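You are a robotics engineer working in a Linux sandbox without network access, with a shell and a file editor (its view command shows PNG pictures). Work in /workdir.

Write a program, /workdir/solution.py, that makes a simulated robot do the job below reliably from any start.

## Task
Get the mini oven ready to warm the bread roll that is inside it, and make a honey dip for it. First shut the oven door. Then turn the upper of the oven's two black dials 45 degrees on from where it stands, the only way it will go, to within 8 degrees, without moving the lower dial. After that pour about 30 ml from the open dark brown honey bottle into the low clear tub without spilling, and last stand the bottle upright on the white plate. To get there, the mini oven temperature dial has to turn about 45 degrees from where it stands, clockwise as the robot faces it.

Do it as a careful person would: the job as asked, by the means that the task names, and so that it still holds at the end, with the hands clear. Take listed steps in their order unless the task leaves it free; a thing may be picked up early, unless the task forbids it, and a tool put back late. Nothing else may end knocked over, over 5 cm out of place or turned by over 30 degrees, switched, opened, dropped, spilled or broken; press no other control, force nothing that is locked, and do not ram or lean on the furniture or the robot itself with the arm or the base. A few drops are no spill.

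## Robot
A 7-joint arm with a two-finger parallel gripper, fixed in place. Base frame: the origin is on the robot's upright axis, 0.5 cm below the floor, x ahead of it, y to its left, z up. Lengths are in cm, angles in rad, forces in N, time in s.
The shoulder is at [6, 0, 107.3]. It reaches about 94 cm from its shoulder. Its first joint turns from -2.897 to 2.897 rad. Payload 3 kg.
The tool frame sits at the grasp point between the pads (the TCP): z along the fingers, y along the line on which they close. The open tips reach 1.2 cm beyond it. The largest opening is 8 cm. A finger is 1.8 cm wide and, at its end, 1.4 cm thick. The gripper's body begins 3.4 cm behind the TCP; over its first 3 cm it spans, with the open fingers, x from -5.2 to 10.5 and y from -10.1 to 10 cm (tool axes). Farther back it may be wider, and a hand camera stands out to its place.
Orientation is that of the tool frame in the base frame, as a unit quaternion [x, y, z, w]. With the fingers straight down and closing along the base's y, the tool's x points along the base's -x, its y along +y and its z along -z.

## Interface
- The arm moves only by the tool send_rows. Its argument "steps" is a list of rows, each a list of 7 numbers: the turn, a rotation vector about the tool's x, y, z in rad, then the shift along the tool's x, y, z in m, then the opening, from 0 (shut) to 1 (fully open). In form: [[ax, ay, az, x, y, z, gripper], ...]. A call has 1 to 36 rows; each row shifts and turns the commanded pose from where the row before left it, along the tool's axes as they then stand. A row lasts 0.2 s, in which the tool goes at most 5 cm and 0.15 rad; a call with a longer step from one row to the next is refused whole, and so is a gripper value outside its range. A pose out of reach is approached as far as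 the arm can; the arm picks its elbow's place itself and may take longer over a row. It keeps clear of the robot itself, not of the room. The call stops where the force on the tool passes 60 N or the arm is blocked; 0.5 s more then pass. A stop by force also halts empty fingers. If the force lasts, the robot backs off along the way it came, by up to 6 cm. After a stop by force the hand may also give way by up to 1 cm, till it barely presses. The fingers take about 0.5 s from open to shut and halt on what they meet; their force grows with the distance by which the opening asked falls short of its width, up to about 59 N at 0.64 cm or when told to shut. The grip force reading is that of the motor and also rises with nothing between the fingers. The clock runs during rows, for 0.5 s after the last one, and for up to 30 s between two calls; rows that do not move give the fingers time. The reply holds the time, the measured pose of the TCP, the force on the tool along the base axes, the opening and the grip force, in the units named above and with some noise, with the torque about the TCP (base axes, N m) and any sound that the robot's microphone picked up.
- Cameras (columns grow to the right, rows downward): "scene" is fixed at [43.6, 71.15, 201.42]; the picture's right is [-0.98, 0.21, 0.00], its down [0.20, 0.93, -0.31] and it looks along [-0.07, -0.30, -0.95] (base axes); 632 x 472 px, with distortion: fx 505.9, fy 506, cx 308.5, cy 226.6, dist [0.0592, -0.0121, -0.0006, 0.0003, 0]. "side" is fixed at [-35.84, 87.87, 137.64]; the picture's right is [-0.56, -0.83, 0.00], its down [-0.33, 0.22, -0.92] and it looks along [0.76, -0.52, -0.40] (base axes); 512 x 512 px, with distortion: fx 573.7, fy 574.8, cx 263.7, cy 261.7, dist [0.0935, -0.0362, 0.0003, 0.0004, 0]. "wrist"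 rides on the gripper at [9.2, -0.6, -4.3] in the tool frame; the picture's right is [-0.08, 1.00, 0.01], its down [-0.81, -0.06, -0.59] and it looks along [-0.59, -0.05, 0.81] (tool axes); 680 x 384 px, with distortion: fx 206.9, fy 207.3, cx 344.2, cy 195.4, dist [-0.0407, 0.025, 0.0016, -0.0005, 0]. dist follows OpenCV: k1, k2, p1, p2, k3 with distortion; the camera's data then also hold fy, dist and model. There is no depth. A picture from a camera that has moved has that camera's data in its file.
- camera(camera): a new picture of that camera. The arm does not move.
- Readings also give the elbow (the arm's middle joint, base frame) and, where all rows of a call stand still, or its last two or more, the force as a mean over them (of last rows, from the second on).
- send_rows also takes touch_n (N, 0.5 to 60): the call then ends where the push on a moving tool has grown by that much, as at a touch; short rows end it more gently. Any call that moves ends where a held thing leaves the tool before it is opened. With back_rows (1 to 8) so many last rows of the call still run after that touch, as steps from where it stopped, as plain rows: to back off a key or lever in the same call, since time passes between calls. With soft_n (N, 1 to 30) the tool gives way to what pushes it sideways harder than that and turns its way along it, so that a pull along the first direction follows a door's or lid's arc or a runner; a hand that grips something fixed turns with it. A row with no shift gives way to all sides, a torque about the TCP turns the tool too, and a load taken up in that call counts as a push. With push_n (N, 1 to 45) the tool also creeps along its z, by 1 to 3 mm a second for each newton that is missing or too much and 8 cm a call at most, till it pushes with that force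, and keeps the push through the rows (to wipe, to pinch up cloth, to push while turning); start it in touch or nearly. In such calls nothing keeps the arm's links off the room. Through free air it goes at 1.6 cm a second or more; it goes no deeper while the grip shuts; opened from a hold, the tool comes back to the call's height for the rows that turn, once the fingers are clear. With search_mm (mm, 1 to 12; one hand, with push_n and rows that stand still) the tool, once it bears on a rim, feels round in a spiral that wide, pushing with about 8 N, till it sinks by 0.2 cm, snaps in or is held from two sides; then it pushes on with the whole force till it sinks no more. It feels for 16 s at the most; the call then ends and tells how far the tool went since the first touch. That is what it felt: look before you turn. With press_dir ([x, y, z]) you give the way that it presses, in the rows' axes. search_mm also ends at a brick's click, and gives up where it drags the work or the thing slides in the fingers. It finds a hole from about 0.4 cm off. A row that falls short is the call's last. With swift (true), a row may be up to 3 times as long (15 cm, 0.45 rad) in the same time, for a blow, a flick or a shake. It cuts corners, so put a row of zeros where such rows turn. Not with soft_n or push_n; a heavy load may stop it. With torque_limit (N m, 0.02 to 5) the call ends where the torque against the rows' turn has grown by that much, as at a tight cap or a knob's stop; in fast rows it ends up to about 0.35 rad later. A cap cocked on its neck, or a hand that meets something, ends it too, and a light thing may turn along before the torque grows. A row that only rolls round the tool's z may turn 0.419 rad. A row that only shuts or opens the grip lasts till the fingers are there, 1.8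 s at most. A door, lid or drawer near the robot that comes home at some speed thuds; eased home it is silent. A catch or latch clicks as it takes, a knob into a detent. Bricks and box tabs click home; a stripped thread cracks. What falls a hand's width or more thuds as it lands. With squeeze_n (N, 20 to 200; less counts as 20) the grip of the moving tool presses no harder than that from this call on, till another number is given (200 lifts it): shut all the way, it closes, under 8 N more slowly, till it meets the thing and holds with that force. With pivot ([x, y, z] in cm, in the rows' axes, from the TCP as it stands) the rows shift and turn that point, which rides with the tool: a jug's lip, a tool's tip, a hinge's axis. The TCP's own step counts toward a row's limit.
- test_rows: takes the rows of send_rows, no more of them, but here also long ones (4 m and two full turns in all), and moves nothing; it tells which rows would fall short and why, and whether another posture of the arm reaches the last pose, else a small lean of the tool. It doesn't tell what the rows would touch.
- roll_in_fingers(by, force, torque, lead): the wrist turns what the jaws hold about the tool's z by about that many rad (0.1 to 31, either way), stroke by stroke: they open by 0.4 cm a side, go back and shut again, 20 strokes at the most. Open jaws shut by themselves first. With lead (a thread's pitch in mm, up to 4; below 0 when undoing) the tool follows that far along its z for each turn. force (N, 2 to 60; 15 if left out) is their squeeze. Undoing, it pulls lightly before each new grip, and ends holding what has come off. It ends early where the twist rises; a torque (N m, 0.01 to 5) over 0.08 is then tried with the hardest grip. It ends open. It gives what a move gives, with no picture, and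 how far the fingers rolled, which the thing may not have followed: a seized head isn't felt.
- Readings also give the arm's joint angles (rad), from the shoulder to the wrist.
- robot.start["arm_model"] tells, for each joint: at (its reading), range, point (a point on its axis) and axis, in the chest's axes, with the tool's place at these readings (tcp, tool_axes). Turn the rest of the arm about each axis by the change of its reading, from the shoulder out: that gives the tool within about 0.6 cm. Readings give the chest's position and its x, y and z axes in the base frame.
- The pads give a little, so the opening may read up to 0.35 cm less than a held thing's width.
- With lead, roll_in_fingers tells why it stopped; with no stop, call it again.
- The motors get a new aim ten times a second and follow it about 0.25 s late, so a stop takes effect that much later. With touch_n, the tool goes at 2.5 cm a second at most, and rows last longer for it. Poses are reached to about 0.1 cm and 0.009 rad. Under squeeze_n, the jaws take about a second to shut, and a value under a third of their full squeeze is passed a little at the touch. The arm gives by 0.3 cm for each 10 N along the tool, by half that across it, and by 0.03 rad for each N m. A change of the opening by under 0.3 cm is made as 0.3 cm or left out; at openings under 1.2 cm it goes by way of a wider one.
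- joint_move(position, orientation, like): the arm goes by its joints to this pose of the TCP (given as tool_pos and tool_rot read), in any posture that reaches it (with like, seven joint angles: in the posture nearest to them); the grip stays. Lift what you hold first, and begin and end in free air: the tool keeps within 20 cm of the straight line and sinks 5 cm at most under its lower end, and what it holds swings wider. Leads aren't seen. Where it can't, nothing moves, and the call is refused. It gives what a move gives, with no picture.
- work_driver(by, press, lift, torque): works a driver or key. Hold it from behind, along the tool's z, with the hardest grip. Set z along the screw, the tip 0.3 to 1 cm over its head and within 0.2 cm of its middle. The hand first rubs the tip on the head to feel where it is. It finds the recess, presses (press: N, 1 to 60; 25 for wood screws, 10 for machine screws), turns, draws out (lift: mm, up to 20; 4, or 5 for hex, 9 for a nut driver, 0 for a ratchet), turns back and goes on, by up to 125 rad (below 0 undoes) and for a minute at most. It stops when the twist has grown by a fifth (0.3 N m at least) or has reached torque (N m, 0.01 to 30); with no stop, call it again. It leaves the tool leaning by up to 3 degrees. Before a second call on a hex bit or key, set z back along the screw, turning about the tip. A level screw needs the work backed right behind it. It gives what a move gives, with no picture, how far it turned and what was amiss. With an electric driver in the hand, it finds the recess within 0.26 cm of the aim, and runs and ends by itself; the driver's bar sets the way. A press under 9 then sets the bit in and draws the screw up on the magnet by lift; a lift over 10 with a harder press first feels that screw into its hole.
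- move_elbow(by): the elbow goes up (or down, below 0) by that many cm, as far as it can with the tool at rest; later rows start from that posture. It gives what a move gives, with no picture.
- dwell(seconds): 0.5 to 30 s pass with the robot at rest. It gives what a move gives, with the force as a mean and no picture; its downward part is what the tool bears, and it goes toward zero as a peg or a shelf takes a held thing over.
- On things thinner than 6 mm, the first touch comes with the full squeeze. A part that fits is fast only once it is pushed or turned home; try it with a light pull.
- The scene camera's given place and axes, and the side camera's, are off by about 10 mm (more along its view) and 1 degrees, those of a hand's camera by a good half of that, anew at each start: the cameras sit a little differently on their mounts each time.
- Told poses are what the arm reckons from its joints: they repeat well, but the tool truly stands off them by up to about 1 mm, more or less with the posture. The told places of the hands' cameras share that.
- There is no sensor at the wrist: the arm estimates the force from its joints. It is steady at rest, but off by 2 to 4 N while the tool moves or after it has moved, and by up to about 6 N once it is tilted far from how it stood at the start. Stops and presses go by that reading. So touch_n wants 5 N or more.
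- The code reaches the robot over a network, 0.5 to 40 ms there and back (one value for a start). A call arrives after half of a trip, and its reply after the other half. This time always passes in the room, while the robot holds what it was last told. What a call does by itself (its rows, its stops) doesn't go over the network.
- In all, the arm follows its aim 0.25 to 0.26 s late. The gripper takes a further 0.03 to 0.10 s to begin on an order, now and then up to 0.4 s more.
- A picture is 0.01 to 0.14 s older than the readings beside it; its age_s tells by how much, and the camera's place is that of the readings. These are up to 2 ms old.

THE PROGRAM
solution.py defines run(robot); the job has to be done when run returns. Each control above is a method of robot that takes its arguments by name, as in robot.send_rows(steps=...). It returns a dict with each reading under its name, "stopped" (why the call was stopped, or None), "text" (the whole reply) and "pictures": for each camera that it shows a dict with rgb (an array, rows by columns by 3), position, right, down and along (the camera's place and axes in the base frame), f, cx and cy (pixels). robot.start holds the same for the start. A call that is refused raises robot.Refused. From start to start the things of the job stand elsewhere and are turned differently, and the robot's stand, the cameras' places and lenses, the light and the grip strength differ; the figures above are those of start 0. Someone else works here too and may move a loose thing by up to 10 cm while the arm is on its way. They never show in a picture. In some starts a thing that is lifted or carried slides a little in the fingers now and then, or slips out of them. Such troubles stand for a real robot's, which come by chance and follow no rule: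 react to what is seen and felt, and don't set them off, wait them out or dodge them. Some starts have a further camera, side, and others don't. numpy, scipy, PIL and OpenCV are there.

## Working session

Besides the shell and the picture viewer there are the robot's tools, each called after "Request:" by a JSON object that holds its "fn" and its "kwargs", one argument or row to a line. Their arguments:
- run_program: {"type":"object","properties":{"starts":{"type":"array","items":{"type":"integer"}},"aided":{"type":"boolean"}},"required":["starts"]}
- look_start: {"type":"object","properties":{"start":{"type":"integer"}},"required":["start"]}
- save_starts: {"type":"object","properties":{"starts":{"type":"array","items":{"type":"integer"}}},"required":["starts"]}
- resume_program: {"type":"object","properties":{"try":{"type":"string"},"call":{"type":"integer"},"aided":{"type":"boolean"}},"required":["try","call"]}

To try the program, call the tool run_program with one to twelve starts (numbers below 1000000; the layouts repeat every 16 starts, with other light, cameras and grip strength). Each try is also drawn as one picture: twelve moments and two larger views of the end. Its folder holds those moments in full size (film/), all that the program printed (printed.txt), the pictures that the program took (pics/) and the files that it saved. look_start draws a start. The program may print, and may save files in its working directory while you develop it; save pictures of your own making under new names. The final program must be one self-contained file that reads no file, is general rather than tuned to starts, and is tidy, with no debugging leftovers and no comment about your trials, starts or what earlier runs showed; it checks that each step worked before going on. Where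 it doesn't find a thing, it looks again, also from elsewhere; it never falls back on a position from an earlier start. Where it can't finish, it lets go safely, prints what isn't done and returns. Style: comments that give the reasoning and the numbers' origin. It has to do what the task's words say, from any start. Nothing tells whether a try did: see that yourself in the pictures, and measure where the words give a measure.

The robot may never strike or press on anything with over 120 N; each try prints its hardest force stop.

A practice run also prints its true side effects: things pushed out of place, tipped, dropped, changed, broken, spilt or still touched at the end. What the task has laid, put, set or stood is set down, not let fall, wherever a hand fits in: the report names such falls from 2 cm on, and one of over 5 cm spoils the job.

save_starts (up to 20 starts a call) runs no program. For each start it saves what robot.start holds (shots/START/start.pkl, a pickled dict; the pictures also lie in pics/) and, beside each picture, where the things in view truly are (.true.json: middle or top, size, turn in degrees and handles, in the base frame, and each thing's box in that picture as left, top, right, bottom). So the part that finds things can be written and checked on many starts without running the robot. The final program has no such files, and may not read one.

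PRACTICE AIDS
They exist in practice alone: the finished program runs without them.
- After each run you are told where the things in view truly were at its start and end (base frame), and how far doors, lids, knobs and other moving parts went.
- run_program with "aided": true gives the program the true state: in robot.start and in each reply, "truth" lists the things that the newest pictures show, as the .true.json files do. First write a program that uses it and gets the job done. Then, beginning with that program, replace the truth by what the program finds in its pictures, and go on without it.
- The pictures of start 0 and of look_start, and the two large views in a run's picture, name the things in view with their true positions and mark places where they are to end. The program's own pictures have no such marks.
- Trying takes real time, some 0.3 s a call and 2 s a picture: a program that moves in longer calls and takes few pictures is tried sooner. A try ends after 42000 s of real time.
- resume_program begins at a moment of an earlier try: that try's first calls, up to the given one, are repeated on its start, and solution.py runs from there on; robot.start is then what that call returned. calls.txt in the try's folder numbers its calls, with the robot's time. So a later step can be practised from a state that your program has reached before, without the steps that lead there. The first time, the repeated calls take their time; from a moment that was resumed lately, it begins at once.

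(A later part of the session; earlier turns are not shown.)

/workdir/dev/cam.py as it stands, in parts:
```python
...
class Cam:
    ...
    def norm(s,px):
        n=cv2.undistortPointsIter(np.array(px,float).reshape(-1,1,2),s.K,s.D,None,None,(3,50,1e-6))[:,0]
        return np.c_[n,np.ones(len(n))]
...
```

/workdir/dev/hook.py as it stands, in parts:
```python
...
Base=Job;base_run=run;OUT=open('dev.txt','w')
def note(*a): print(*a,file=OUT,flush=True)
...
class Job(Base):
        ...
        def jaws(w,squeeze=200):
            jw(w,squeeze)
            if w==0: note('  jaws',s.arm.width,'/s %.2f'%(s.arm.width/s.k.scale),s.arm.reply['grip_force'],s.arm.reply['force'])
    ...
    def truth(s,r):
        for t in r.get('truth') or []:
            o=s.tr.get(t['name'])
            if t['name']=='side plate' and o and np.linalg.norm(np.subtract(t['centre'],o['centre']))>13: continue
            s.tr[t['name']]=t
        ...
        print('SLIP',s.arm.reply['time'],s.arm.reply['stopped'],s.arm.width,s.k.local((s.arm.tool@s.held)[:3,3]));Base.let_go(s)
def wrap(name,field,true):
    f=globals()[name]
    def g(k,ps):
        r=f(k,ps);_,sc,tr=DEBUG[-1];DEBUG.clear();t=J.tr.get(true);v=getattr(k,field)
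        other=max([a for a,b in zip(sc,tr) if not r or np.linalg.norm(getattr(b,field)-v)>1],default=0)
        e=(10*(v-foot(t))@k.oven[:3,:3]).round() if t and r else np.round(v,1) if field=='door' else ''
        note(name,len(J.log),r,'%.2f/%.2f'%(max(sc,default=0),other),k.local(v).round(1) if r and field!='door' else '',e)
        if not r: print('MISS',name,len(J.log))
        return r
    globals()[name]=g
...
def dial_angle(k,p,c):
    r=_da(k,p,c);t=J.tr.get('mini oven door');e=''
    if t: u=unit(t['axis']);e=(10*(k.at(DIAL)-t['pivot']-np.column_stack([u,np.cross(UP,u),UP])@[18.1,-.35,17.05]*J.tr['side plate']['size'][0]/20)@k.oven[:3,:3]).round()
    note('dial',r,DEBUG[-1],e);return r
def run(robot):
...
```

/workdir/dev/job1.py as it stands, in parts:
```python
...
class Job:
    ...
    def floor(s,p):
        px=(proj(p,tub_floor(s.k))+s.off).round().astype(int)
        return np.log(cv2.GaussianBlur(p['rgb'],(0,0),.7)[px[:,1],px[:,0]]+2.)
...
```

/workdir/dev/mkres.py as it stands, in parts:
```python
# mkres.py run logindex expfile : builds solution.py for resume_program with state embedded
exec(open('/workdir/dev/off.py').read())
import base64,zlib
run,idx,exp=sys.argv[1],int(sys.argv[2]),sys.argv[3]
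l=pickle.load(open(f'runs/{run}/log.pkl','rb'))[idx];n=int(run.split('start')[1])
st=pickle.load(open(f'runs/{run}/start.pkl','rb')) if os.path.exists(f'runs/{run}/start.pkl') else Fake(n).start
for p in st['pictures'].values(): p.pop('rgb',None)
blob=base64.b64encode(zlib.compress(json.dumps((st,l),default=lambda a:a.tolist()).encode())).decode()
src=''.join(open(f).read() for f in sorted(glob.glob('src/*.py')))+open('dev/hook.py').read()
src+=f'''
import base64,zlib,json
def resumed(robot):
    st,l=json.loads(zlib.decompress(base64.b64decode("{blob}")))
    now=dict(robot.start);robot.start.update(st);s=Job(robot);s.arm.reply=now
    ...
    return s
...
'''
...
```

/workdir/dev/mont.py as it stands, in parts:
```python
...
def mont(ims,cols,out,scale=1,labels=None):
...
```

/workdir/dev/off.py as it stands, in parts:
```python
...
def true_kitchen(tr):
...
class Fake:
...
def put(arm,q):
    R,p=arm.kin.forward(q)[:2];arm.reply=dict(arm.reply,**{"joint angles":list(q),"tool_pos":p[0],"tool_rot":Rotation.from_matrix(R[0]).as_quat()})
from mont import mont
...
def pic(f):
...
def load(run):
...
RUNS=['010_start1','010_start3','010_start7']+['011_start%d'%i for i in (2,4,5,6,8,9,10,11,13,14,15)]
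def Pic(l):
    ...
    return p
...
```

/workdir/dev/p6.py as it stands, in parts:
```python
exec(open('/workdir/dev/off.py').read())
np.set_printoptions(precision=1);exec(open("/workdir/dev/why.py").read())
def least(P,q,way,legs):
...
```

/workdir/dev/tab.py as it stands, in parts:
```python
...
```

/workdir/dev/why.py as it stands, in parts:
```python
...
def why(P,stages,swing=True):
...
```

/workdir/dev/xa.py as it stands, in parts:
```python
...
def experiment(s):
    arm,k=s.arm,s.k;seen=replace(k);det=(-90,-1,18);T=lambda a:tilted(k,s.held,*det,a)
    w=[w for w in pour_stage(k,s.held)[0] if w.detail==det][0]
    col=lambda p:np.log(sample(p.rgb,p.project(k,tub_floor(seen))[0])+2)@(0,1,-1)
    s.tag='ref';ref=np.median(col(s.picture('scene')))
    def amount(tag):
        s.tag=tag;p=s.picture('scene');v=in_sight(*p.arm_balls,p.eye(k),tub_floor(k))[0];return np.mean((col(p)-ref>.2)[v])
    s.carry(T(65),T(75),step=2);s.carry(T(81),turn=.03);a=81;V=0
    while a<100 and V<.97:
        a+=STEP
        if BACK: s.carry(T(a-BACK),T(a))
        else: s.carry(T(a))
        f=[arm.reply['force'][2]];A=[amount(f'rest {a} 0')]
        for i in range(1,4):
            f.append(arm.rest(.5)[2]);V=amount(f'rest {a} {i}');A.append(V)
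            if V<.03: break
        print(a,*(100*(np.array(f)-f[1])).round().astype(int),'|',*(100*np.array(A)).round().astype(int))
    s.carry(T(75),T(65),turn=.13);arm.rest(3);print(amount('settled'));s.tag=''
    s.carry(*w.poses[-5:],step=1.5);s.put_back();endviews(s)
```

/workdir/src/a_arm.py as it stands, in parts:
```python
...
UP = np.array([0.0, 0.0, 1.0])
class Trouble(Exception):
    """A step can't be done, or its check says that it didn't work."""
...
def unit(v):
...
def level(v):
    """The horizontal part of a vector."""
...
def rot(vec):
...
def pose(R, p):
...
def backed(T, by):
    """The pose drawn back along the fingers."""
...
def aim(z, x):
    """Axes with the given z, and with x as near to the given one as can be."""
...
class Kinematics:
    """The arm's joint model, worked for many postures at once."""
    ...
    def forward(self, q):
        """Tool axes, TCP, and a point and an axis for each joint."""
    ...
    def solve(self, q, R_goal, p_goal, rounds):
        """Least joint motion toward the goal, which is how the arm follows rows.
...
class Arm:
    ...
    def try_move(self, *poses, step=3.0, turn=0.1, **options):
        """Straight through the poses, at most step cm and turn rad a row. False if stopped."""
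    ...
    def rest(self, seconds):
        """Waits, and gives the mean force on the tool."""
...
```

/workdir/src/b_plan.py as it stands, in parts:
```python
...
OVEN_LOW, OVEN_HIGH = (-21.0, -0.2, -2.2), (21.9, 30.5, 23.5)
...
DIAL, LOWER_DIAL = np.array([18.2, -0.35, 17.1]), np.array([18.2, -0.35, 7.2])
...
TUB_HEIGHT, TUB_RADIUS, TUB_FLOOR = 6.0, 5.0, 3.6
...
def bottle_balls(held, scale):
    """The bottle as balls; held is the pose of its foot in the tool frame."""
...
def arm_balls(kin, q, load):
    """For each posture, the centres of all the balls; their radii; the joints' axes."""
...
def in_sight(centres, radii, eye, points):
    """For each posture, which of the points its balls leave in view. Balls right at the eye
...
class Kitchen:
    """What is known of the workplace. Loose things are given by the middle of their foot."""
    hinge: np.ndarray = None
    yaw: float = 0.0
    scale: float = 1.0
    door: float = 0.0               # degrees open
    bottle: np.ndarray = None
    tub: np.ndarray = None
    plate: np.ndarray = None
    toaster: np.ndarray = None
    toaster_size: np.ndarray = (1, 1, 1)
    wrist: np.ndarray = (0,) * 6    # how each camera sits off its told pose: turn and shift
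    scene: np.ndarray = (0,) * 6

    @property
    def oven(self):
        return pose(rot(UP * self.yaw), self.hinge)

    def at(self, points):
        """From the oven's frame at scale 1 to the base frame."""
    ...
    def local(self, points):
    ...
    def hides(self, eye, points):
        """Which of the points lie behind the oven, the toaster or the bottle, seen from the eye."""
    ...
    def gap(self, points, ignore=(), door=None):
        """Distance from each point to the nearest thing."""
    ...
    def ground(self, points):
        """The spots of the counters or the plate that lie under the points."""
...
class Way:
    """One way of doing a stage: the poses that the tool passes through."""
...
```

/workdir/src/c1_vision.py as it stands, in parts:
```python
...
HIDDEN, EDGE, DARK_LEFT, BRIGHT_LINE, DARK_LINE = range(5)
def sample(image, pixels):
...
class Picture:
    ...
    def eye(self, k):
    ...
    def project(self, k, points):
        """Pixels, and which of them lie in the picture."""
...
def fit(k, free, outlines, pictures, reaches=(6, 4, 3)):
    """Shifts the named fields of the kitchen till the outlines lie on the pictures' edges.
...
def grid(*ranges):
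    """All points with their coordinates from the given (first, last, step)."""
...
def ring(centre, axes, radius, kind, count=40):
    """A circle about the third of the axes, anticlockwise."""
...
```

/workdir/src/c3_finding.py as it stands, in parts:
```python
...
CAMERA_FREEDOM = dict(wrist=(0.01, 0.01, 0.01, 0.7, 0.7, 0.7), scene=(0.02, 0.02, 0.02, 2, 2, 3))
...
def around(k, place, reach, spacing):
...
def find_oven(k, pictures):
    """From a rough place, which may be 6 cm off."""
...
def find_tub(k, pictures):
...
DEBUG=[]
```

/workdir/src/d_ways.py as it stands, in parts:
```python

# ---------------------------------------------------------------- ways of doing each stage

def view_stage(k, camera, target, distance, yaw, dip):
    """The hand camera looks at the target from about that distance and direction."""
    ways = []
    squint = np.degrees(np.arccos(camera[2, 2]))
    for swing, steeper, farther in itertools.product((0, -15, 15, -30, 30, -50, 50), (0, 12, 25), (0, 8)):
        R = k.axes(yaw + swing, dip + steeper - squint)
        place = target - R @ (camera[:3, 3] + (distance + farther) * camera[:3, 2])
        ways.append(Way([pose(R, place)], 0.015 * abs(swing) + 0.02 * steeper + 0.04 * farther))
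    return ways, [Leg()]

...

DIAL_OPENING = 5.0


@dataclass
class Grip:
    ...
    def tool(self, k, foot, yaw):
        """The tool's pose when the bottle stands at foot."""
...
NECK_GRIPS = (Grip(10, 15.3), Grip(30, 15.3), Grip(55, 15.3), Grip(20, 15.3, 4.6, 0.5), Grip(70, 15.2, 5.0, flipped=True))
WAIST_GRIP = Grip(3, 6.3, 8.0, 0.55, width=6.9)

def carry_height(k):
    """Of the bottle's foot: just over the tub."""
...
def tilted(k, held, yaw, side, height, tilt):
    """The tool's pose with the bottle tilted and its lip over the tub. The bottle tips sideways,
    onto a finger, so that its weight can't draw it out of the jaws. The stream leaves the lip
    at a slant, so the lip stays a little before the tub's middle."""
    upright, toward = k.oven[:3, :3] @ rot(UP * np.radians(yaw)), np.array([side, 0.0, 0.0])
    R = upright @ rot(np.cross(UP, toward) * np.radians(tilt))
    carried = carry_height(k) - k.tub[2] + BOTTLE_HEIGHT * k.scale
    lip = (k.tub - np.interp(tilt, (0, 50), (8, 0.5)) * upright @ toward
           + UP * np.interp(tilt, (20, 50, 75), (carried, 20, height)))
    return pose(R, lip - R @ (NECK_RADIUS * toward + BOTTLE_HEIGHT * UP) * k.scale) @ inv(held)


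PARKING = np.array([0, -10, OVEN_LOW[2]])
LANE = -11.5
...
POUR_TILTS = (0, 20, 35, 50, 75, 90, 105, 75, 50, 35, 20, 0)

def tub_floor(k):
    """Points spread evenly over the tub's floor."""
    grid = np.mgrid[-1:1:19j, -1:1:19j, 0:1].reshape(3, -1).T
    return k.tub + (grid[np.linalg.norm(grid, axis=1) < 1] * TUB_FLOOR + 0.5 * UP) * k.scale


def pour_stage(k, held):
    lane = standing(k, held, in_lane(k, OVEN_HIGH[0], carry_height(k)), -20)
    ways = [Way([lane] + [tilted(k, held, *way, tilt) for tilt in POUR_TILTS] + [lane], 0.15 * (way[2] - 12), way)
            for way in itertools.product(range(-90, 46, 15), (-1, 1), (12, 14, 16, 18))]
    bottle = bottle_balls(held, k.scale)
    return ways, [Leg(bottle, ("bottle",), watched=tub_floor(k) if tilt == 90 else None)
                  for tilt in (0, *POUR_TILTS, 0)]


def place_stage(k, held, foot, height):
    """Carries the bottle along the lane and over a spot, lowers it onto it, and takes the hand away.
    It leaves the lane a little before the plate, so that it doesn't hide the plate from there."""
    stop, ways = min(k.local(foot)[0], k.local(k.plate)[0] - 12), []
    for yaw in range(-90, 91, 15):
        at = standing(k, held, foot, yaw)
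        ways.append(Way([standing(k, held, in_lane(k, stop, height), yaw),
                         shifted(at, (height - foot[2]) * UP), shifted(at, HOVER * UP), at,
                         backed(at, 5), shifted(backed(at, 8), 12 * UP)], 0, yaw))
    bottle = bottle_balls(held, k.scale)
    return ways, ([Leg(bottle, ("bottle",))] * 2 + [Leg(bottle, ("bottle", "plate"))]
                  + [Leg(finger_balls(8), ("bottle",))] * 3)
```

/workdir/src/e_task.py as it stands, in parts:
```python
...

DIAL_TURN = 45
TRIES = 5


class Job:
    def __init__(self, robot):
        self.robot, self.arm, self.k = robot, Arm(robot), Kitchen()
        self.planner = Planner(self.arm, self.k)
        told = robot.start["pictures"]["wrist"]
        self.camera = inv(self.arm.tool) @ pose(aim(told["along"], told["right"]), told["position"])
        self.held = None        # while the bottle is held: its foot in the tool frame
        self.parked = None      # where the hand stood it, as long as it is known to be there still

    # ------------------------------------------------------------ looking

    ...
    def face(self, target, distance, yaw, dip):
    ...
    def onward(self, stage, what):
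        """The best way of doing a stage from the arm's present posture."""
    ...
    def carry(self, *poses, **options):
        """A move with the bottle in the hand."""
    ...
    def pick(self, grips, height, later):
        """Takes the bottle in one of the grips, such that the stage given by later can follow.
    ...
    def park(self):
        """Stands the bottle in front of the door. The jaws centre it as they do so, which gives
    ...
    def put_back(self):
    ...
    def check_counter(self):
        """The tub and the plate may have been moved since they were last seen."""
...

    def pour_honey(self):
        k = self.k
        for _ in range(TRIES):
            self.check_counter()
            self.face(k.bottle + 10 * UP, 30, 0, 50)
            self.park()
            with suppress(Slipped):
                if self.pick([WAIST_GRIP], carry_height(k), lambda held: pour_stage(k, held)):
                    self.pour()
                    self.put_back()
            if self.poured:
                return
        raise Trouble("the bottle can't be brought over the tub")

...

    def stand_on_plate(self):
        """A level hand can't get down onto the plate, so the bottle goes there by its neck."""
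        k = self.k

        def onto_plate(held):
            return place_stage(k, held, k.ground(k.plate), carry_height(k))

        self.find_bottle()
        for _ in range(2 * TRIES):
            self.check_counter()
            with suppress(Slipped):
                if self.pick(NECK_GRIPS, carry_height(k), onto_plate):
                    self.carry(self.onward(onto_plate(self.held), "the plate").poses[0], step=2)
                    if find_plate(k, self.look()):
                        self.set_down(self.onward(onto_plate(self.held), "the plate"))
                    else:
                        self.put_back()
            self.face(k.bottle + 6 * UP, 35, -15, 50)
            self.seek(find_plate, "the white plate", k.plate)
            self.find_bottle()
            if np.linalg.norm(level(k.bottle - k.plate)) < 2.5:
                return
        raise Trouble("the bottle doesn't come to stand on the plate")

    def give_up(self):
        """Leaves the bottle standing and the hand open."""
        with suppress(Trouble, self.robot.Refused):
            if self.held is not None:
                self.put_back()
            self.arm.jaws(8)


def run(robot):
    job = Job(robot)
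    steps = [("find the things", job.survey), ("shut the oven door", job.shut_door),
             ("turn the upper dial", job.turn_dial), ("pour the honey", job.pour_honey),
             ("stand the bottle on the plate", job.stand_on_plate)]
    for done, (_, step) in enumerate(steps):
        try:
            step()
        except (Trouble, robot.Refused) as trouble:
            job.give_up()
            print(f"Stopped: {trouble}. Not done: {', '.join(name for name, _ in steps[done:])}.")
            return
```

View /workdir/viz/a.png

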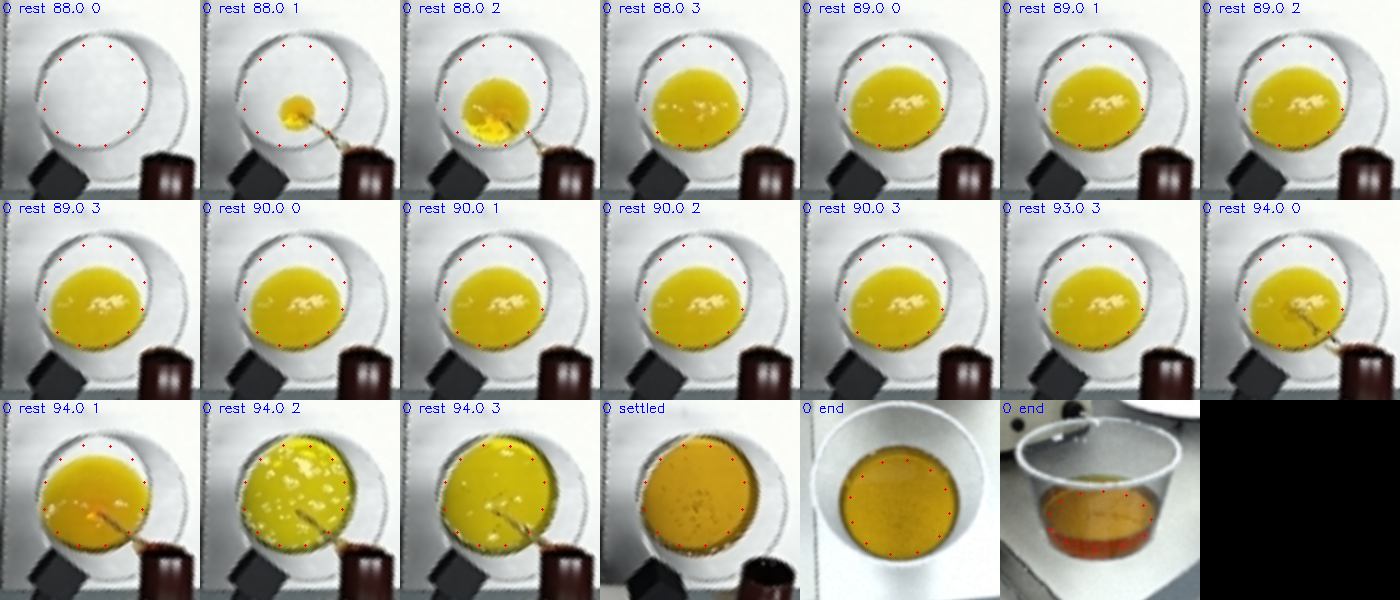

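```bash
cd /workdir && sed -i 's/^STEP,BACK=.*/STEP,BACK=1.0,10/' dev/xa.py && sed -i 's/a=81;V=0/a=82;V=0/; s/if V<.03: break/if V<.03 and i>1: break/' dev/xa.py && python3 dev/mkres.py 013_start0 28 dev/xa.py
```

```text
tilt50
```

Request:
{"fn": "resume_program", "kwargs": {
  "try": "013_start0",
  "call": 75,
  "aided": true
}}

```text
start 0: the program ran to its end; ended at 191 s after 60 calls; force stops 0; side effects: none; picture: runs/015_start0/film.png
truly, at the start (base frame, cm): mini oven door middle [15.4, 68.9, 88.3], turned to 88.0 degrees (shut 0.0, open 88.0); mini oven temperature dial middle [39.1, 60.8, 105.3], turned to 0.0 degrees (shut 0.0, open 270.0); honey bottle middle [38.0, 50.1, 94.7], turned 160.0 degrees; portion tub middle [48.5, 38.9, 92.7], turned -37.0 degrees; side plate middle [76.9, 29.2, 90.7], turned 52.0 degrees
truly, at the end (base frame, cm): mini oven door middle [24.1, 77.7, 100.3], turned to -0.0 degrees (shut 0.0, open 88.0); mini oven temperature dial middle [39.1, 60.8, 105.3], turned to 44.3 degrees (shut 0.0, open 270.0); honey bottle middle [19.7, 67.8, 94.7], turned -179.0 degrees; portion tub middle [48.5, 38.9, 92.7], turned -37.0 degrees; side plate middle [76.9, 29.2, 90.7], turned 52.0 degrees; mini oven timer dial middle [39.1, 60.8, 95.2], turned to -0.0 degrees (shut 0.0, open 270.0); toaster cancel button middle [57.6, 47.1, 93.6], slid to -0.0 (shut 0.0, open 0.2); toaster browning dial middle [61.6, 42.6, 93.6], turned to 100.0 degrees (shut 0.0, open 250.0); toaster lever middle [67.7, 53.1, 102.6], slid to -0.0 (shut 0.0, open 7.8); toaster middle [70.1, 55.5, 99.4], turned -45.0 degrees
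truly, parts that move: mini oven door turns from 0 (shut) to 88 (open) degrees: 88 at the start, -0 to 88 on the way, -0 at the end; mini oven temperature dial turns from 0 (shut) to 270 (open) degrees: 0 at the start, 0 to 44.3 on the way, 44.3 at the end; toaster cancel button slides from 0 (shut) to 2 (open) mm: -0 at the start, -0 to -0 on the way, -0 at the end; toaster browning dial turns from 0 (shut) to 250 (open) degrees: 100 at the start, 100 to 100 on the way, 100 at the end; toaster lever slides from 0 (shut) to 78 (open) mm: -0 at the start, -0 to -0 on the way, -0 at the end; mini oven timer dial turns from 0 (shut) to 270 (open) degrees: -0 at the start, -0 to -0 on the way, -0 at the end
83.0 -1 0 3 | 0 0 0
84.0 52 0 -1 | 0 1 1
85.0 -81 0 -2 0 | 3 11 11 10
86.0 -9 0 2 2 | 10 26 32 32
87.0 -3 0 11 15 | 32 48 70 78
88.0 47 0 9 13 | 78 87 96 99
1.0
```

```bash
cd /workdir; python3 dev/tubs2.py 7 200 'scene|wrist' 'rest (84.0 2|85|86|87|88)|settled|end' None,None 015_start0
cat > dev/lev.py <<'E'
# lev.py runs.. : low wrist view enlarged with candidate level rings
exec(open('/workdir/dev/off.py').read())
ims=[]
for run in sys.argv[1:]:
    l=[l for l in load(run) if l['tag']=='end'][-1];k=Kitchen(**l['k']);p=Pic(l);k.bottle=None
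    rim=lambda k,p:ring(k.tub+5.9*k.scale*UP,np.eye(3),4.85*k.scale,BRIGHT_LINE)
    fit(k,dict(tub=(.3,.3,.3)),[rim],[p],(4,3))
    n=460;o=p.eye(k);X=k.tub+1.5*UP;R=aim(X-o,np.cross(X-o,UP));g=np.linspace(-5,5,n)
    im=cv2.remap(pic(l['file'])['rgb'][...,::-1].copy(),p.project(k,X+g[None,:,None]*R[:,0]+g[:,None,None]*R[:,1])[0].astype(np.float32),None,cv2.INTER_CUBIC)
    d=unit(level(o-X))
    for h in (0,.5,1,1.5,2,2.5):
        for sgn in (1,-1):
            c=(k.tub+(h*UP+sgn*d*(3.72+h*.165))*k.scale-o)@R;x,y=(c[:2]/c[2]*np.linalg.norm(X-o)+5)/10*(n-1);x+=sgn*15
            cv2.line(im,(int(x)-(9 if h%1==0 else 4),int(y)),(int(x)+(9 if h%1==0 else 4),int(y)),(255,0,0) if sgn>0 else (0,160,0))
    ims.append(im[90:]);print(run,np.degrees(np.arcsin(unit(o-X)[2])),np.linalg.norm(o-X),k.scale)
mont(ims,min(3,len(ims)),'viz/b.png',1,sys.argv[1:])
E
python3 dev/lev.py 013_start0 014_start0 015_start0
```

```text
013_start0 33.12356096739648 25.82147063770766 1.0306498655952294
014_start0 33.01563158550378 25.811438967390103 1.0306498655952294
015_start0 33.033985928859025 25.88353650322555 1.0306498655952294
```

View /workdir/viz/a.png

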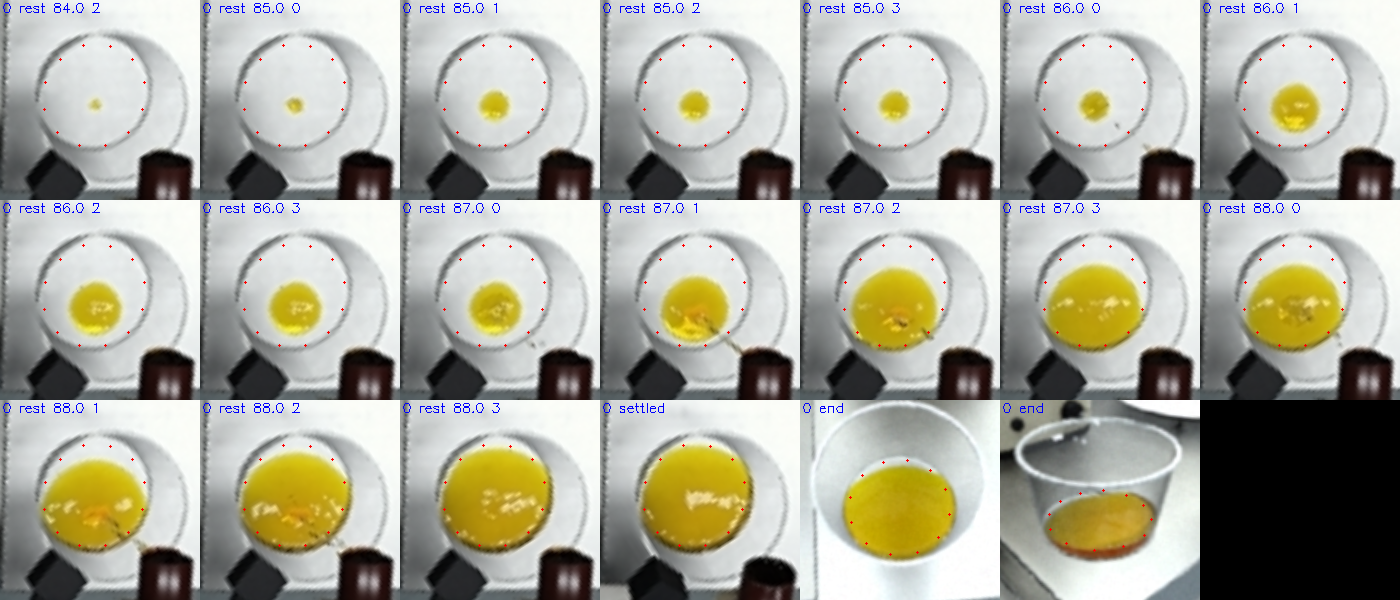

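View /workdir/viz/b.png

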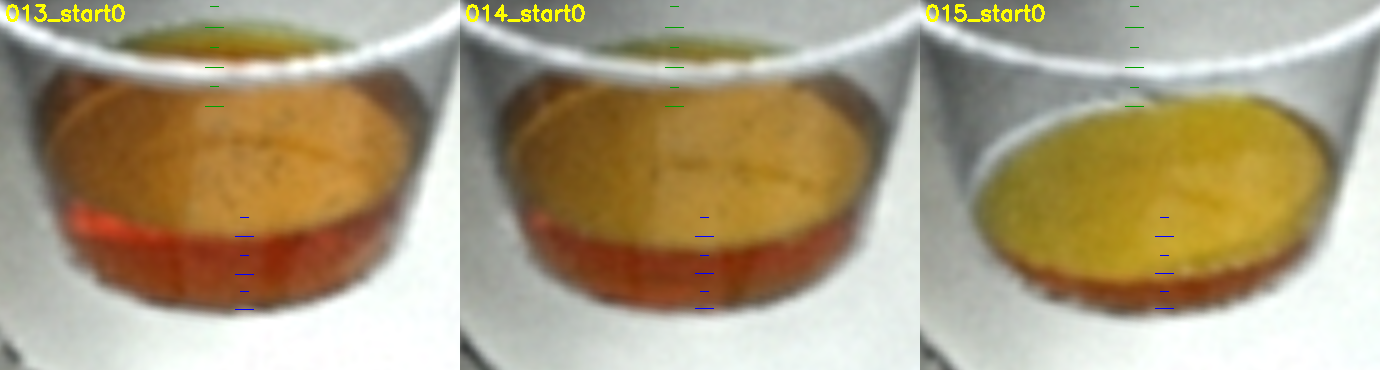

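```bash
cd /workdir
for r in 011_start2 011_start4 011_start9 011_start15 013_start0 014_start0 015_start0; do echo $r $(stat -c %y runs/$r/solution.py | cut -c12-19) $(ls -tr runs/$r/pics/*png | head -1 | xargs stat -c %y | cut -c12-19) $(ls -t runs/$r/pics/*png | head -1 | xargs stat -c %y | cut -c12-19) $(stat -c %y runs/$r/film.png | cut -c12-19); done; ls -l --time-style=full-iso runs/015_start0/pics/*png | awk '{print substr($7,1,8)}' | tr '\n' ' '; cat dev/tubs.py | head -12
```

```text
011_start2 13:14:35 00:00:00 00:00:00 00:00:00
011_start4 13:14:35 00:00:00 00:00:00 00:00:00
011_start9 13:15:14 00:00:00 00:00:00 00:00:00
011_start15 13:14:23 00:00:00 00:00:00 00:00:00
013_start0 15:28:15 00:00:00 00:00:00 00:00:00
014_start0 15:54:58 00:00:00 00:00:00 00:00:00
015_start0 16:25:43 00:00:00 00:00:00 00:00:00
00:00:00 00:00:00 00:00:00 00:00:00 00:00:00 00:00:00 00:00:00 00:00:00 00:00:00 00:00:00 00:00:00 00:00:00 00:00:00 00:00:00 00:00:00 00:00:00 00:00:00 00:00:00 00:00:00 00:00:00 00:00:00 00:00:00 00:00:00 00:00:00 00:00:00 00:00:00 exec(open('/workdir/dev/off.py').read())
import re
def foot(t): return np.array([*t["centre"][:2], t["foot_top_z"][0]])
def virtual(p,X,half=6.5,n=480):
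    o=np.array(p['position']);R=aim(X-o,np.cross(X-o,UP));g=np.linspace(-half,half,n)
    P=X+g[None,:,None]*R[:,0]+g[:,None,None]*R[:,1];px=proj(p,P.reshape(-1,3)).reshape(n,n,2).astype(np.float32)
    def pr(Q):
        c=(Q-o)@R;return (c[:,:2]/c[:,2:]*np.linalg.norm(X-o)+half)/(2*half)*(n-1)
    return cv2.remap(p['rgb'][...,::-1],px,None,cv2.INTER_CUBIC),pr
if __name__=='__main__':
  cols,n,cam,pat,sl=int(sys.argv[1]),int(sys.argv[2]),sys.argv[3],sys.argv[4],eval('slice(%s)'%sys.argv[5]);ims=[];lab=[]
  for run in sys.argv[6:]:
```

```bash
cd /workdir && cat > dev/h1.py <<'E'
exec(open('/workdir/dev/off.py').read())
ims=[]
for run in RUNS:
    log=load(run);S=[l for l in log if l['cam']=='scene'];n=int(run.split('start')[1])
    a=[l for l in S if l['tag'].startswith(('tilt55','tilt38'))];b=[l for l in S if l['tag'].startswith(('settled','rest','upright','end'))]
    if not b: continue
    k=true_kitchen(tab.truth(n));k.door=0;k.bottle=None;p=Pic(b[-1]);k2=replace(k)
    find_oven(k2,[p]);k.scene=np.r_[0,0,0,(k.hinge-k2.hinge)@p.told[:3,:3]];fit(k,dict(scene=CAMERA_FREEDOM['scene']),[oven_with_door,plate_outline,tub_outline],[p],(8,6,4,3))
    for l in (S[0],b[0]):
        p=Pic(l);o=p.eye(k);X=k.tub+1*UP;R=aim(X-o,k.oven[:3,0]);g=np.linspace(-6,6,110);c=sample(p.rgb,p.project(k,X+g[None,:,None]*R[:,0]+g[:,None,None]*R[:,1])[0])
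        y=1-(c[...,2]+5)/(c[...,1]+5);ims.append(c[...,::-1].astype(np.uint8))
    ims.append(cv2.applyColorMap((np.clip(y,0,1)*255).astype(np.uint8),cv2.COLORMAP_JET));cv2.putText(ims[-1],str(n),(2,12),0,.45,(255,255,255))
mont(ims,12,'viz/a.png')
E
python3 dev/h1.py
```

```text
(no output)
```

View /workdir/viz/a.png

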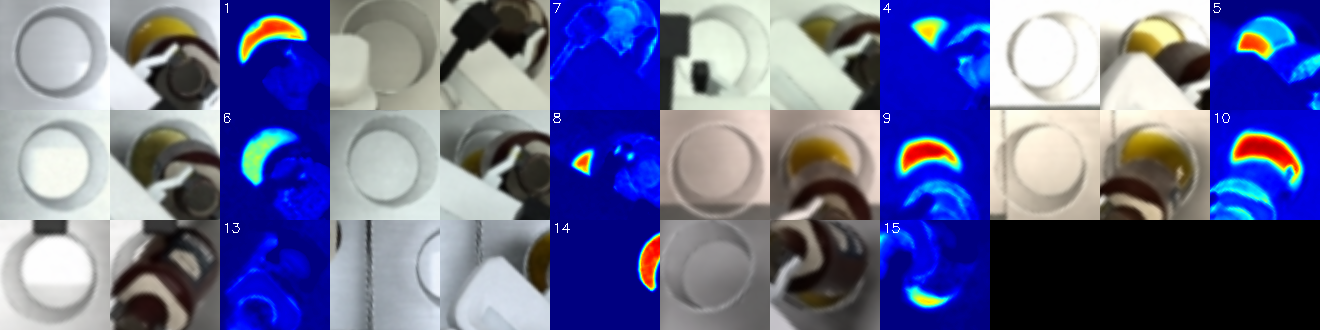

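```bash
cd /workdir && python3 - <<'E'
import re
def sub(f,a,b,n=1):
    s=open(f).read();assert s.count(a)>=1,(f,a);open(f,'w').write(s.replace(a,b) if n==0 else s.replace(a,b,n))
f='src/c3_finding.py'
s=open(f).read();s=''.join(l for l in s.splitlines(True) if 'DEBUG' not in l);open(f,'w').write(s+'''

def tub_floor(k):
    """Points spread evenly over the tub's floor, at about the height of the honey's top."""
    points = grid((-1, 1, 0.08), (-1, 1, 0.08), (0, 0, 1))
    return k.tub + (points[np.linalg.norm(points, axis=1) < 1] * TUB_FLOOR + 0.5 * UP) * k.scale


class Heap:
    """The honey in the tub, measured by how far it has spread; the arm's force reading is far too
    rough to weigh it. It spreads in a circle round the stream, as far as the tub's wall lets it.
    Seen from the side, a circle of radius r cm is on average 0.31 * sqrt(r) cm thick,
    so that 30 ml just cover the floor."""

    def __init__(self, k, empty):
        self.k, self.floor = k, tub_floor(k)
        self.bare = np.median(self.yellowness(empty)[self.in_view(empty)])
        middles = around(k, self.floor.mean(0), 2.8, 0.2)
        self.distances = np.linalg.norm(self.floor - middles[:, None], axis=2)
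        self.agreement = -np.mean(self.distances ** 2, 1)       # in doubt, the stream is in the middle
        self.ml, self.covers_floor = 0.0, False

    def yellowness(self, picture):
        return np.log(sample(picture.rgb, picture.project(self.k, self.floor)[0]) + 2) @ (0, 1, -1)

    def in_view(self, picture):
        eye = picture.eye(self.k)
        return in_sight(*picture.arm_balls, eye, self.floor)[0] & ~replace(self.k, bottle=None).hides(eye, self.floor)

    def measure(self, picture):
        """Brings ml up to date, and gives its growth. Honey has at least a fifth less blue than the bare
        floor, even where it shines. The circle that has agreed best with all pictures fills in what is hidden."""
        seen, before = self.in_view(picture), self.ml
        honey = (self.yellowness(picture) > self.bare + 0.2)[seen]
        self.ml, self.covers_floor = 0.0, honey.mean() > 0.98
        if honey.any():
            radii = np.sort(self.distances[:, seen], 1)[:, honey.sum() - 1]
            inside = self.distances <= radii[:, None]
            self.agreement += (inside[:, seen] == honey).sum(1)
            best = self.agreement.argmax()
            self.ml = inside[best].mean() * np.pi * (TUB_FLOOR * self.k.scale) ** 2 * 0.31 * np.sqrt(radii[best])
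        return self.ml - before
''')
f='src/d_ways.py'
s=open(f).read()
s=s.replace('DIAL_OPENING = 5.0\n\n\n','')
a=s.index('PARKING = np');b=s.index('def pour_stage');s=s[:a]+s[b:]
s=s.replace('''each stage

''','''each stage

DIAL_OPENING = 5.0      # 1 cm a side round the dial
PARKING = np.array([0, -10, OVEN_LOW[2]])   # the spot that the open door has kept free
LANE = -11.5            # the line along the counter on which the bottle travels
HOVER = 2.2             # a low carry, with room for the bottle to slide down in the fingers
TILTS = (0, 20, 35, 50, 70)     # degrees, on the way to the tub; the bottle is only about half full
LAST_TILT = 105                 # here it is all but empty


''',1)
s=s.replace('''np.interp(tilt, (0, 50), (8, 0.5))''','''np.interp(tilt, (0, 50), (8, 0.3))''').replace('(20, 50, 75), (carried','(20, 50, 70), (carried')
s=s.replace('''so that its weight can't draw it out of the jaws. The stream leaves the lip
    at a slant, so the lip stays a little before the tub's middle."""''','''so that its weight can't twist it in the jaws. The lip comes over the tub
    and down to the given height as the foot swings up."""''')
s=s.replace('''    ways = [Way([lane] + [tilted(k, held, *way, tilt) for tilt in POUR_TILTS] + [lane]''','''    tilts = (*TILTS, 90, LAST_TILT, *TILTS[::-1])
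    ways = [Way([lane] + [tilted(k, held, *way, tilt) for tilt in tilts] + [lane]''')
s=s.replace('''if tilt == 90 else None)
                  for tilt in (0, *POUR_TILTS, 0)]''','''if tilt == 90 else None) for tilt in (0, *tilts, 0)]''')
s=s.replace('''def pour_stage(k, held):
''','''def pour_stage(k, held):
    """From the lane to the tub, through the whole tilt and back. The bottle blinds the hand's camera,
    so the side and the height are chosen such that the scene camera sees into the tub."""
''')
open(f,'w').write(s)
sub(f,'8.0, 0.55, width=6.9)','8.0, 0.55, width=7.1)')
f='src/e_task.py'
sub(f,'DIAL_TURN = 45\n','''DIAL_TURN = 45
HONEY = 30
# In the level bottle the honey's surface is about 6 by 12 cm, with its middle 10 cm behind the lip.
# One degree more lifts that much over the lip.
ML_PER_DEGREE = 6 * 12 * 10 * np.radians(1)
''')
sub(f,'''known to be there still
''','''known to be there still
        self.heap = None        # the honey in the tub, once the pouring has begun
''')
s=open(f).read();a=s.index('    def pour_honey');b=s.index('    def stand_on_plate')
s=s[:a]+'''    def enough(self):
        return self.heap.ml > 0.9 * HONEY or self.heap.covers_floor

    def dose(self, way):
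        """Honey that is tilted slowly hangs back and then comes all at once. So the bottle nods: it tips
        briskly, a little farther each time, and tips back when the flow ends or the tub has enough."""
        heap, tilt = self.heap, TILTS[-1] + 8

        def tip(angle):
            self.carry(tilted(self.k, self.held, *way.detail, angle))

        def watch():
            self.arm.rest(0.5)
            return heap.measure(self.picture("scene"))

        while not self.enough() and tilt < LAST_TILT:
            tip(tilt)
            growth = watch()
            # About as much as came between two looks still comes after the order to tip back.
            while growth > 0.5 and heap.ml + growth < HONEY and not heap.covers_floor:
                growth = watch()
            tip(tilt - 10)
            if growth > 0.5:
                watch()
            else:
                tilt += min(1.5, (HONEY - heap.ml) / ML_PER_DEGREE)

    def pour(self, wary):
        """Brings the bottle over the tub, pours, and takes it back to the lane. If wary, it doesn't pour
        unless the scene camera makes out the tub under the lip."""
        k = self.k
        way = self.onward(pour_stage(k, self.held), "pour")
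        self.carry(*way.poses[:len(TILTS) + 1], step=2)
        picture, seen = self.picture("scene"), replace(k, bottle=None)
        is_there = find_tub(seen, [picture]) and np.linalg.norm(seen.tub - k.tub) < 1
        if is_there or not wary:
            self.heap = Heap(seen if is_there else k, picture)
            self.dose(way)
        self.carry(*way.poses[-len(TILTS) - 1:], step=1.5)

    def pour_honey(self):
        k, doubted = self.k, None
        for _ in range(2 * TRIES):
            self.check_counter()
            # The clear tub is faint from afar. If it was doubted and is there after all, the close look counts.
            wary = doubted is None or np.linalg.norm(k.tub - doubted) > 1
            self.face(k.bottle + 10 * UP, 30, 0, 50)
            self.park()
            with suppress(Slipped):
                if self.pick([WAIST_GRIP], carry_height(k), lambda held: pour_stage(k, held)):
                    self.pour(wary)
                    doubted = k.tub
                    self.put_back()
            if self.heap is not None:
                if not self.enough():
                    raise Trouble(f"only {self.heap.ml:.0f} ml of honey are to be seen in the tub")
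                return
        raise Trouble("the bottle can't be brought over the tub")

'''+s[b:]
s=s.replace('''        """Leaves the bottle standing and the hand open."""
        with suppress(Trouble, self.robot.Refused):
            if self.held is not None:
                self.put_back()
            self.arm.jaws(8)
''','''        """Leaves the bottle standing, and the hand open and off what it was at."""
        with suppress(Trouble, self.robot.Refused):
            if self.held is not None:
                self.put_back()
            self.arm.jaws(8)
            self.arm.try_move(backed(self.arm.tool, 4), touch_n=10)
''')
open(f,'w').write(s)
f='dev/hook.py'
sub(f,'def wrap(name','''DEBUG=[];_sup=support;_min=minimize;_meas=Heap.measure
def support(k,d,p):
    r=_sup(k,d,p);DEBUG.append((r,k));return r
def minimize(*a,**k):
    global FUN
    r=_min(*a,**k);FUN=r.fun;return r
def meas(h,p):
    r=_meas(h,p);J.log[-1]['k']=dict(vars(h.k));t=np.degrees(np.arccos((J.arm.tool@J.held)[2,2]));J.log[-1]['tag']='dose %.1f %.0f'%(t,h.ml)
    note('  dose %.1f ml %.1f'%(t,h.ml),h.covers_floor,'vis %.2f f %.2f'%(h.in_view(p).mean(),J.arm.reply['mean force'][2]));return r
Heap.measure=meas
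def wrap(name''')
sub(f,"r=f(k,ps);_,sc,tr=DEBUG[-1];DEBUG.clear();","DEBUG.clear();r=f(k,ps);sc,tr=[d[0] for d in DEBUG],[d[1] for d in DEBUG];")
sub(f,"note('dial',r,DEBUG[-1],e)","note('dial',r,FUN,e)")
sub(f,"def run(robot):\n","def run(robot):\n    pickle.dump(dict(robot.start),open('start.pkl','wb'))\n")
E
cat > dev/ends.py <<'E'
def stand(s):
    print('ml %.1f'%s.heap.ml,s.heap.covers_floor);Base.stand_on_plate(s)
    for v in ((20,-20,75),(20,-45,12)):
        with suppress(Trouble): s.face(s.k.tub,*v);s.tag='end';s.picture('wrist');s.tag=''
Job.stand_on_plate=stand
E
cat > dev/h2.py <<'E'
exec(open('/workdir/dev/off.py').read())
for run in sys.argv[1:]:
    L=[l for l in load(run) if l['cam']=='scene' and l['tag'].startswith(('ref','rest','sett'))];k=Kitchen(**L[0]['k']);h=Heap(k,Pic(L[0]))
    for l in L[1:]:
        p=Pic(l);t=time.time();h.measure(p);print(l['tag'][5:],'%.1f'%h.ml,'C'*int(h.covers_floor),end='; ')
    print(time.time()-t)
E
python3 dev/h2.py 014_start0 015_start0; cat dev/why.py
```

```text
82.0 0 0.0 ; 82.0 1 0.0 ; 83.0 0 0.0 ; 83.0 1 0.0 ; 84.0 0 0.0 ; 84.0 1 0.0 ; 85.0 0 0.0 ; 85.0 1 0.0 ; 86.0 0 0.0 ; 86.0 1 0.0 ; 87.0 0 0.0 ; 87.0 1 0.0 ; 88.0 0 0.0 ; 88.0 1 2.3 ; 88.0 2 10.6 ; 88.0 3 17.3 ; 89.0 0 18.5 ; 89.0 1 18.3 ; 89.0 2 18.3 ; 89.0 3 18.3 ; 90.0 0 18.5 ; 90.0 1 18.7 ; 90.0 2 18.8 ; 90.0 3 18.8 ; 91.0 0 18.8 ; 91.0 1 18.8 ; 91.0 2 18.7 ; 91.0 3 18.7 ; 92.0 0 18.7 ; 92.0 1 18.8 ; 92.0 2 18.7 ; 92.0 3 18.7 ; 93.0 0 18.7 ; 93.0 1 18.7 ; 93.0 2 18.7 ; 93.0 3 18.7 ; 94.0 0 18.8 ; 94.0 1 26.7 ; 94.0 2 30.2 C; 94.0 3 30.2 C; ed 30.2 C; 0.003677845001220703
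83.0 0 0.0 ; 83.0 1 0.0 ; 83.0 2 0.0 ; 84.0 0 0.0 ; 84.0 1 0.1 ; 84.0 2 0.1 ; 85.0 0 0.4 ; 85.0 1 1.6 ; 85.0 2 1.6 ; 85.0 3 1.6 ; 86.0 0 1.5 ; 86.0 1 4.9 ; 86.0 2 5.9 ; 86.0 3 5.9 ; 87.0 0 5.9 ; 87.0 1 10.5 ; 87.0 2 16.7 ; 87.0 3 19.2 ; 88.0 0 19.2 ; 88.0 1 22.4 ; 88.0 2 26.7 ; 88.0 3 28.6 C; ed 28.9 C; 0.0036242008209228516
# why(P, stages): tally of failure reasons per leg
from collections import Counter
NAMES=["oven","dial","door","counter","toaster","others","plate","tub","bottle"]
def why(P,stages,swing=True):
    C=Counter();orig=P.room;legname={id(l):(i,j) for i,(w,ls) in enumerate(stages) for j,l in enumerate(ls)};infollow=[0]
    of=P.follow
    def follow(*a):
        infollow[0]=1;r=of(*a);infollow[0]=0;C['stage in/out',len(a[0]),int(np.isfinite(r[1]).sum())]+=1;return r
    def room(q,leg):
        r=orig(q,leg)
        if infollow[0]:
          for i in np.flatnonzero((r<P.LEAST).any(1)):
            if r[i,2]<P.LEAST[2]: j=np.argmin(np.minimum(q[i]-P.kin.low,P.kin.high-q[i]));C[legname[id(leg)],'joint',int(j)]+=1
            elif r[i,1]<P.LEAST[1]: C[legname[id(leg)],'self']+=1
            else:
                b,rad,_=P.balls(q[i:i+1],leg.load);g={n:(P.kitchen.gap(b,[m for m in NAMES if m!=n],leg.door)-rad)[0] for n in NAMES if n not in leg.ignore}
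                n=min(g,key=lambda n:g[n].min());j=g[n].argmin();C[legname[id(leg)],n,'link%d'%j if j<10 else 'wrist%d'%(j-10) if j<14 else 'hand' if j<14+len(HAND) else 'load']+=1
        return r
    P.room=room;P.follow=follow;P.search(stages,swing);P.room=orig;P.follow=of
    print('\n   ',C.most_common(9))
```

```bash
cd /workdir && sed -i 's/P.balls(q/arm_balls(P.kin,q/' dev/why.py && python3 -c "
import pickle;t=pickle.load(open('dev/toast.pkl','rb'));print(type(t),list(t.items())[:2],list(t))" && cat > dev/dry.py <<'E'
# dry.py n[:what:when:dx:dy] ... : runs Job on a kinematic stand-in with true finders
exec(open('/workdir/dev/off.py').read());exec(open('/workdir/dev/why.py').read())
TO=pickle.load(open('/workdir/dev/toast.pkl','rb'))
class Dry(Fake):
    class Refused(Exception): pass
    def __init__(s,n):
        Fake.__init__(s,n);s.kin=Kinematics(s.start);s.q=np.array(s.start['joint angles']);s.w=8;s.K=true_kitchen(tab.truth(n))
        if n%16 in TO: t,sz=TO[n%16];s.K.toaster=s.K.at([t[0],t[1],s.K.local(s.K.tub)[2]]);s.K.toaster_size=sz
    def rep(s,st=None):
        R,p=s.kin.forward(s.q)[:2];return {"joint angles":list(s.q),"tool_pos":p[0],"tool_rot":Rotation.from_matrix(R[0]).as_quat(),"width":s.w,"stopped":st,"mean force":[0,0,0]}
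    def joint_move(s,position,orientation,like): s.q=np.array(like);return s.rep()
    def dwell(s,seconds): return s.rep()
    def send_rows(s,steps,touch_n=None,squeeze_n=None):
        R,p=s.kin.forward(s.q)[:2];T=pose(R[0],p[0]);K=s.K
        for r in steps:
            T=T@pose(rot(r[:3]),np.multiply(r[3:6],100));s.q=s.kin.solve(s.q[None],T[None,:3,:3],T[None,:3,3],3)[0][0]
            if J.held is not None:
                f=(T@J.held)[:3,3];K.bottle=K.ground(f)
                if touch_n and f[2]<K.bottle[2]: return s.rep('touch')
            else:
                s.w=8*r[6];d=T[:3,3]-K.bottle
                if not s.w and np.linalg.norm(T[:3,3]-K.at(DIAL))<3: s.w=3.1*K.scale;s.dial=45
                elif not s.w and np.linalg.norm(d[:2])<1: s.w=(3.15 if d[2]>13 else 7.1)*K.scale
                elif touch_n: K.door=0
        return s.rep()
    dial=0
def true(*names):
    def f(k,p,*a):
        for n in names: setattr(k,n,getattr(RB.K,n))
        return True
    return f
spot_oven=find_oven=true('hinge','yaw','door','scale');find_fingers=true();find_door=true('door');find_plate=true('plate');find_tub=true('tub');find_bottle=true('bottle');find_toaster=true('toaster','toaster_size')
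fit=lambda *a:0;dial_angle=lambda *a:RB.dial
class NoPic: told=np.eye(4)
class Heap:
    ml=0;covers_floor=False
    def __init__(h,k,p): pass
    def measure(h,p):
        b=h.ml;h.ml=max(b,12*(np.degrees(np.arccos((J.arm.tool@J.held)[2,2]))-86));h.vis=in_sight(*arm_balls(J.arm.kin,J.arm.joints,bottle_balls(J.held,1))[:2],J.planner.eye,tub_floor(J.k)).mean();return h.ml-b
Base=Job;ACT=[]
def event(what):
    for a in list(ACT):
        if a[1] in what.replace(' ','_'):
            ACT.remove(a);K=RB.K;rng=np.random.default_rng(int(a[2]));old=getattr(K,a[0]);r=dict(bottle=4,tub=5.2,plate=10.2)[a[0]]
            for _ in range(300):
                d=rng.uniform(4,10)*unit(level(rng.normal(size=3)));new=old+d;L=K.local(new)
                if all(K.gap(new+h*UP,(a[0],'counter','others'))>r for h in (1,5)) and L[1]>-15.5+r*.75 and (L[0]-K.step)*np.sign(K.local(old)[0]-K.step)>r: setattr(K,a[0],new);print('[moved',a[0],L[:2].round(),end='] ');break
class Job(Base):
    def __init__(s,r):
        global J;J=s;Base.__init__(s,r)
    def picture(s,c): return NoPic
    def say(s,w,what):
        d=w.detail
        if VERB or what=='pour': print((d[0].pitch,d[1]) if what=='the bottle' else d,end=' ')
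        event(what+(' waist' if what=='the bottle' and d[0] is WAIST_GRIP else '')+(' late' if s.heap else ''));return w
    def approach(s,c,what):
        try: return s.say(Base.approach(s,c,what),what)
        except Trouble:
            if VERB: [why(s.planner,st) for st in c]
            raise
    def onward(s,c,what):
        try: return s.say(Base.onward(s,c,what),what)
        except Trouble:
            if VERB: why(s.planner,[c],False)
            raise
VERB='-v' in sys.argv
for a in sys.argv[1+VERB:]:
    a=a.split(':');ACT=[a[1:]] if a[1:] else [];RB=Dry(int(a[0]));t=time.time();print(':'.join(a),end=' ');run(RB);print('vis %.2f'%getattr(J.heap,'vis',0),'%.0fs'%(time.time()-t),flush=True)
E
export OMP_NUM_THREADS=1; (python3 dev/dry.py 0 1 2 3 4 5 6 7 > /tmp/d1 2>&1 & python3 dev/dry.py 8 9 10 11 12 13 14 15 > /tmp/d2 2>&1; wait); cat /tmp/d1 /tmp/d2
```

```text
<class 'dict'> [('010_start1', (array([76.19777315, 42.94903266, 87.3       ]), array([1.06027027, 1.08869193, 1.01992763]))), ('010_start3', (array([ 86.91266127, -11.70454247,  88.        ]), array([1.02877897, 0.93453469, 0.96619938])))] ['010_start1', '010_start3', '010_start7', '011_start2', '011_start4', '011_start5', '011_start6', '011_start8', '011_start9', '011_start10', '011_start11', '011_start13', '011_start14', '011_start15']
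0 (-90, -1, 18) vis 1.00 25s
1 (-45, -1, 18) vis 0.80 25s
2 (-90, -1, 18) vis 0.89 22s
3 (-45, -1, 18) vis 0.81 24s
4 (-45, -1, 18) vis 0.96 23s
5 (-60, -1, 18) vis 1.00 25s
6 (-45, -1, 18) vis 0.94 23s
7 (-30, 1, 18) vis 0.80 21s
8 (-45, -1, 18) vis 0.80 24s
9 (-90, -1, 18) vis 0.97 24s
10 (-90, -1, 18) vis 1.00 23s
11 (-30, 1, 18) vis 0.68 25s
12 (-45, -1, 18) vis 0.75 24s
13 (-90, -1, 18) vis 0.97 26s
14 (-45, -1, 18) vis 0.94 23s
15 (-15, 1, 18) vis 1.00 21s
```

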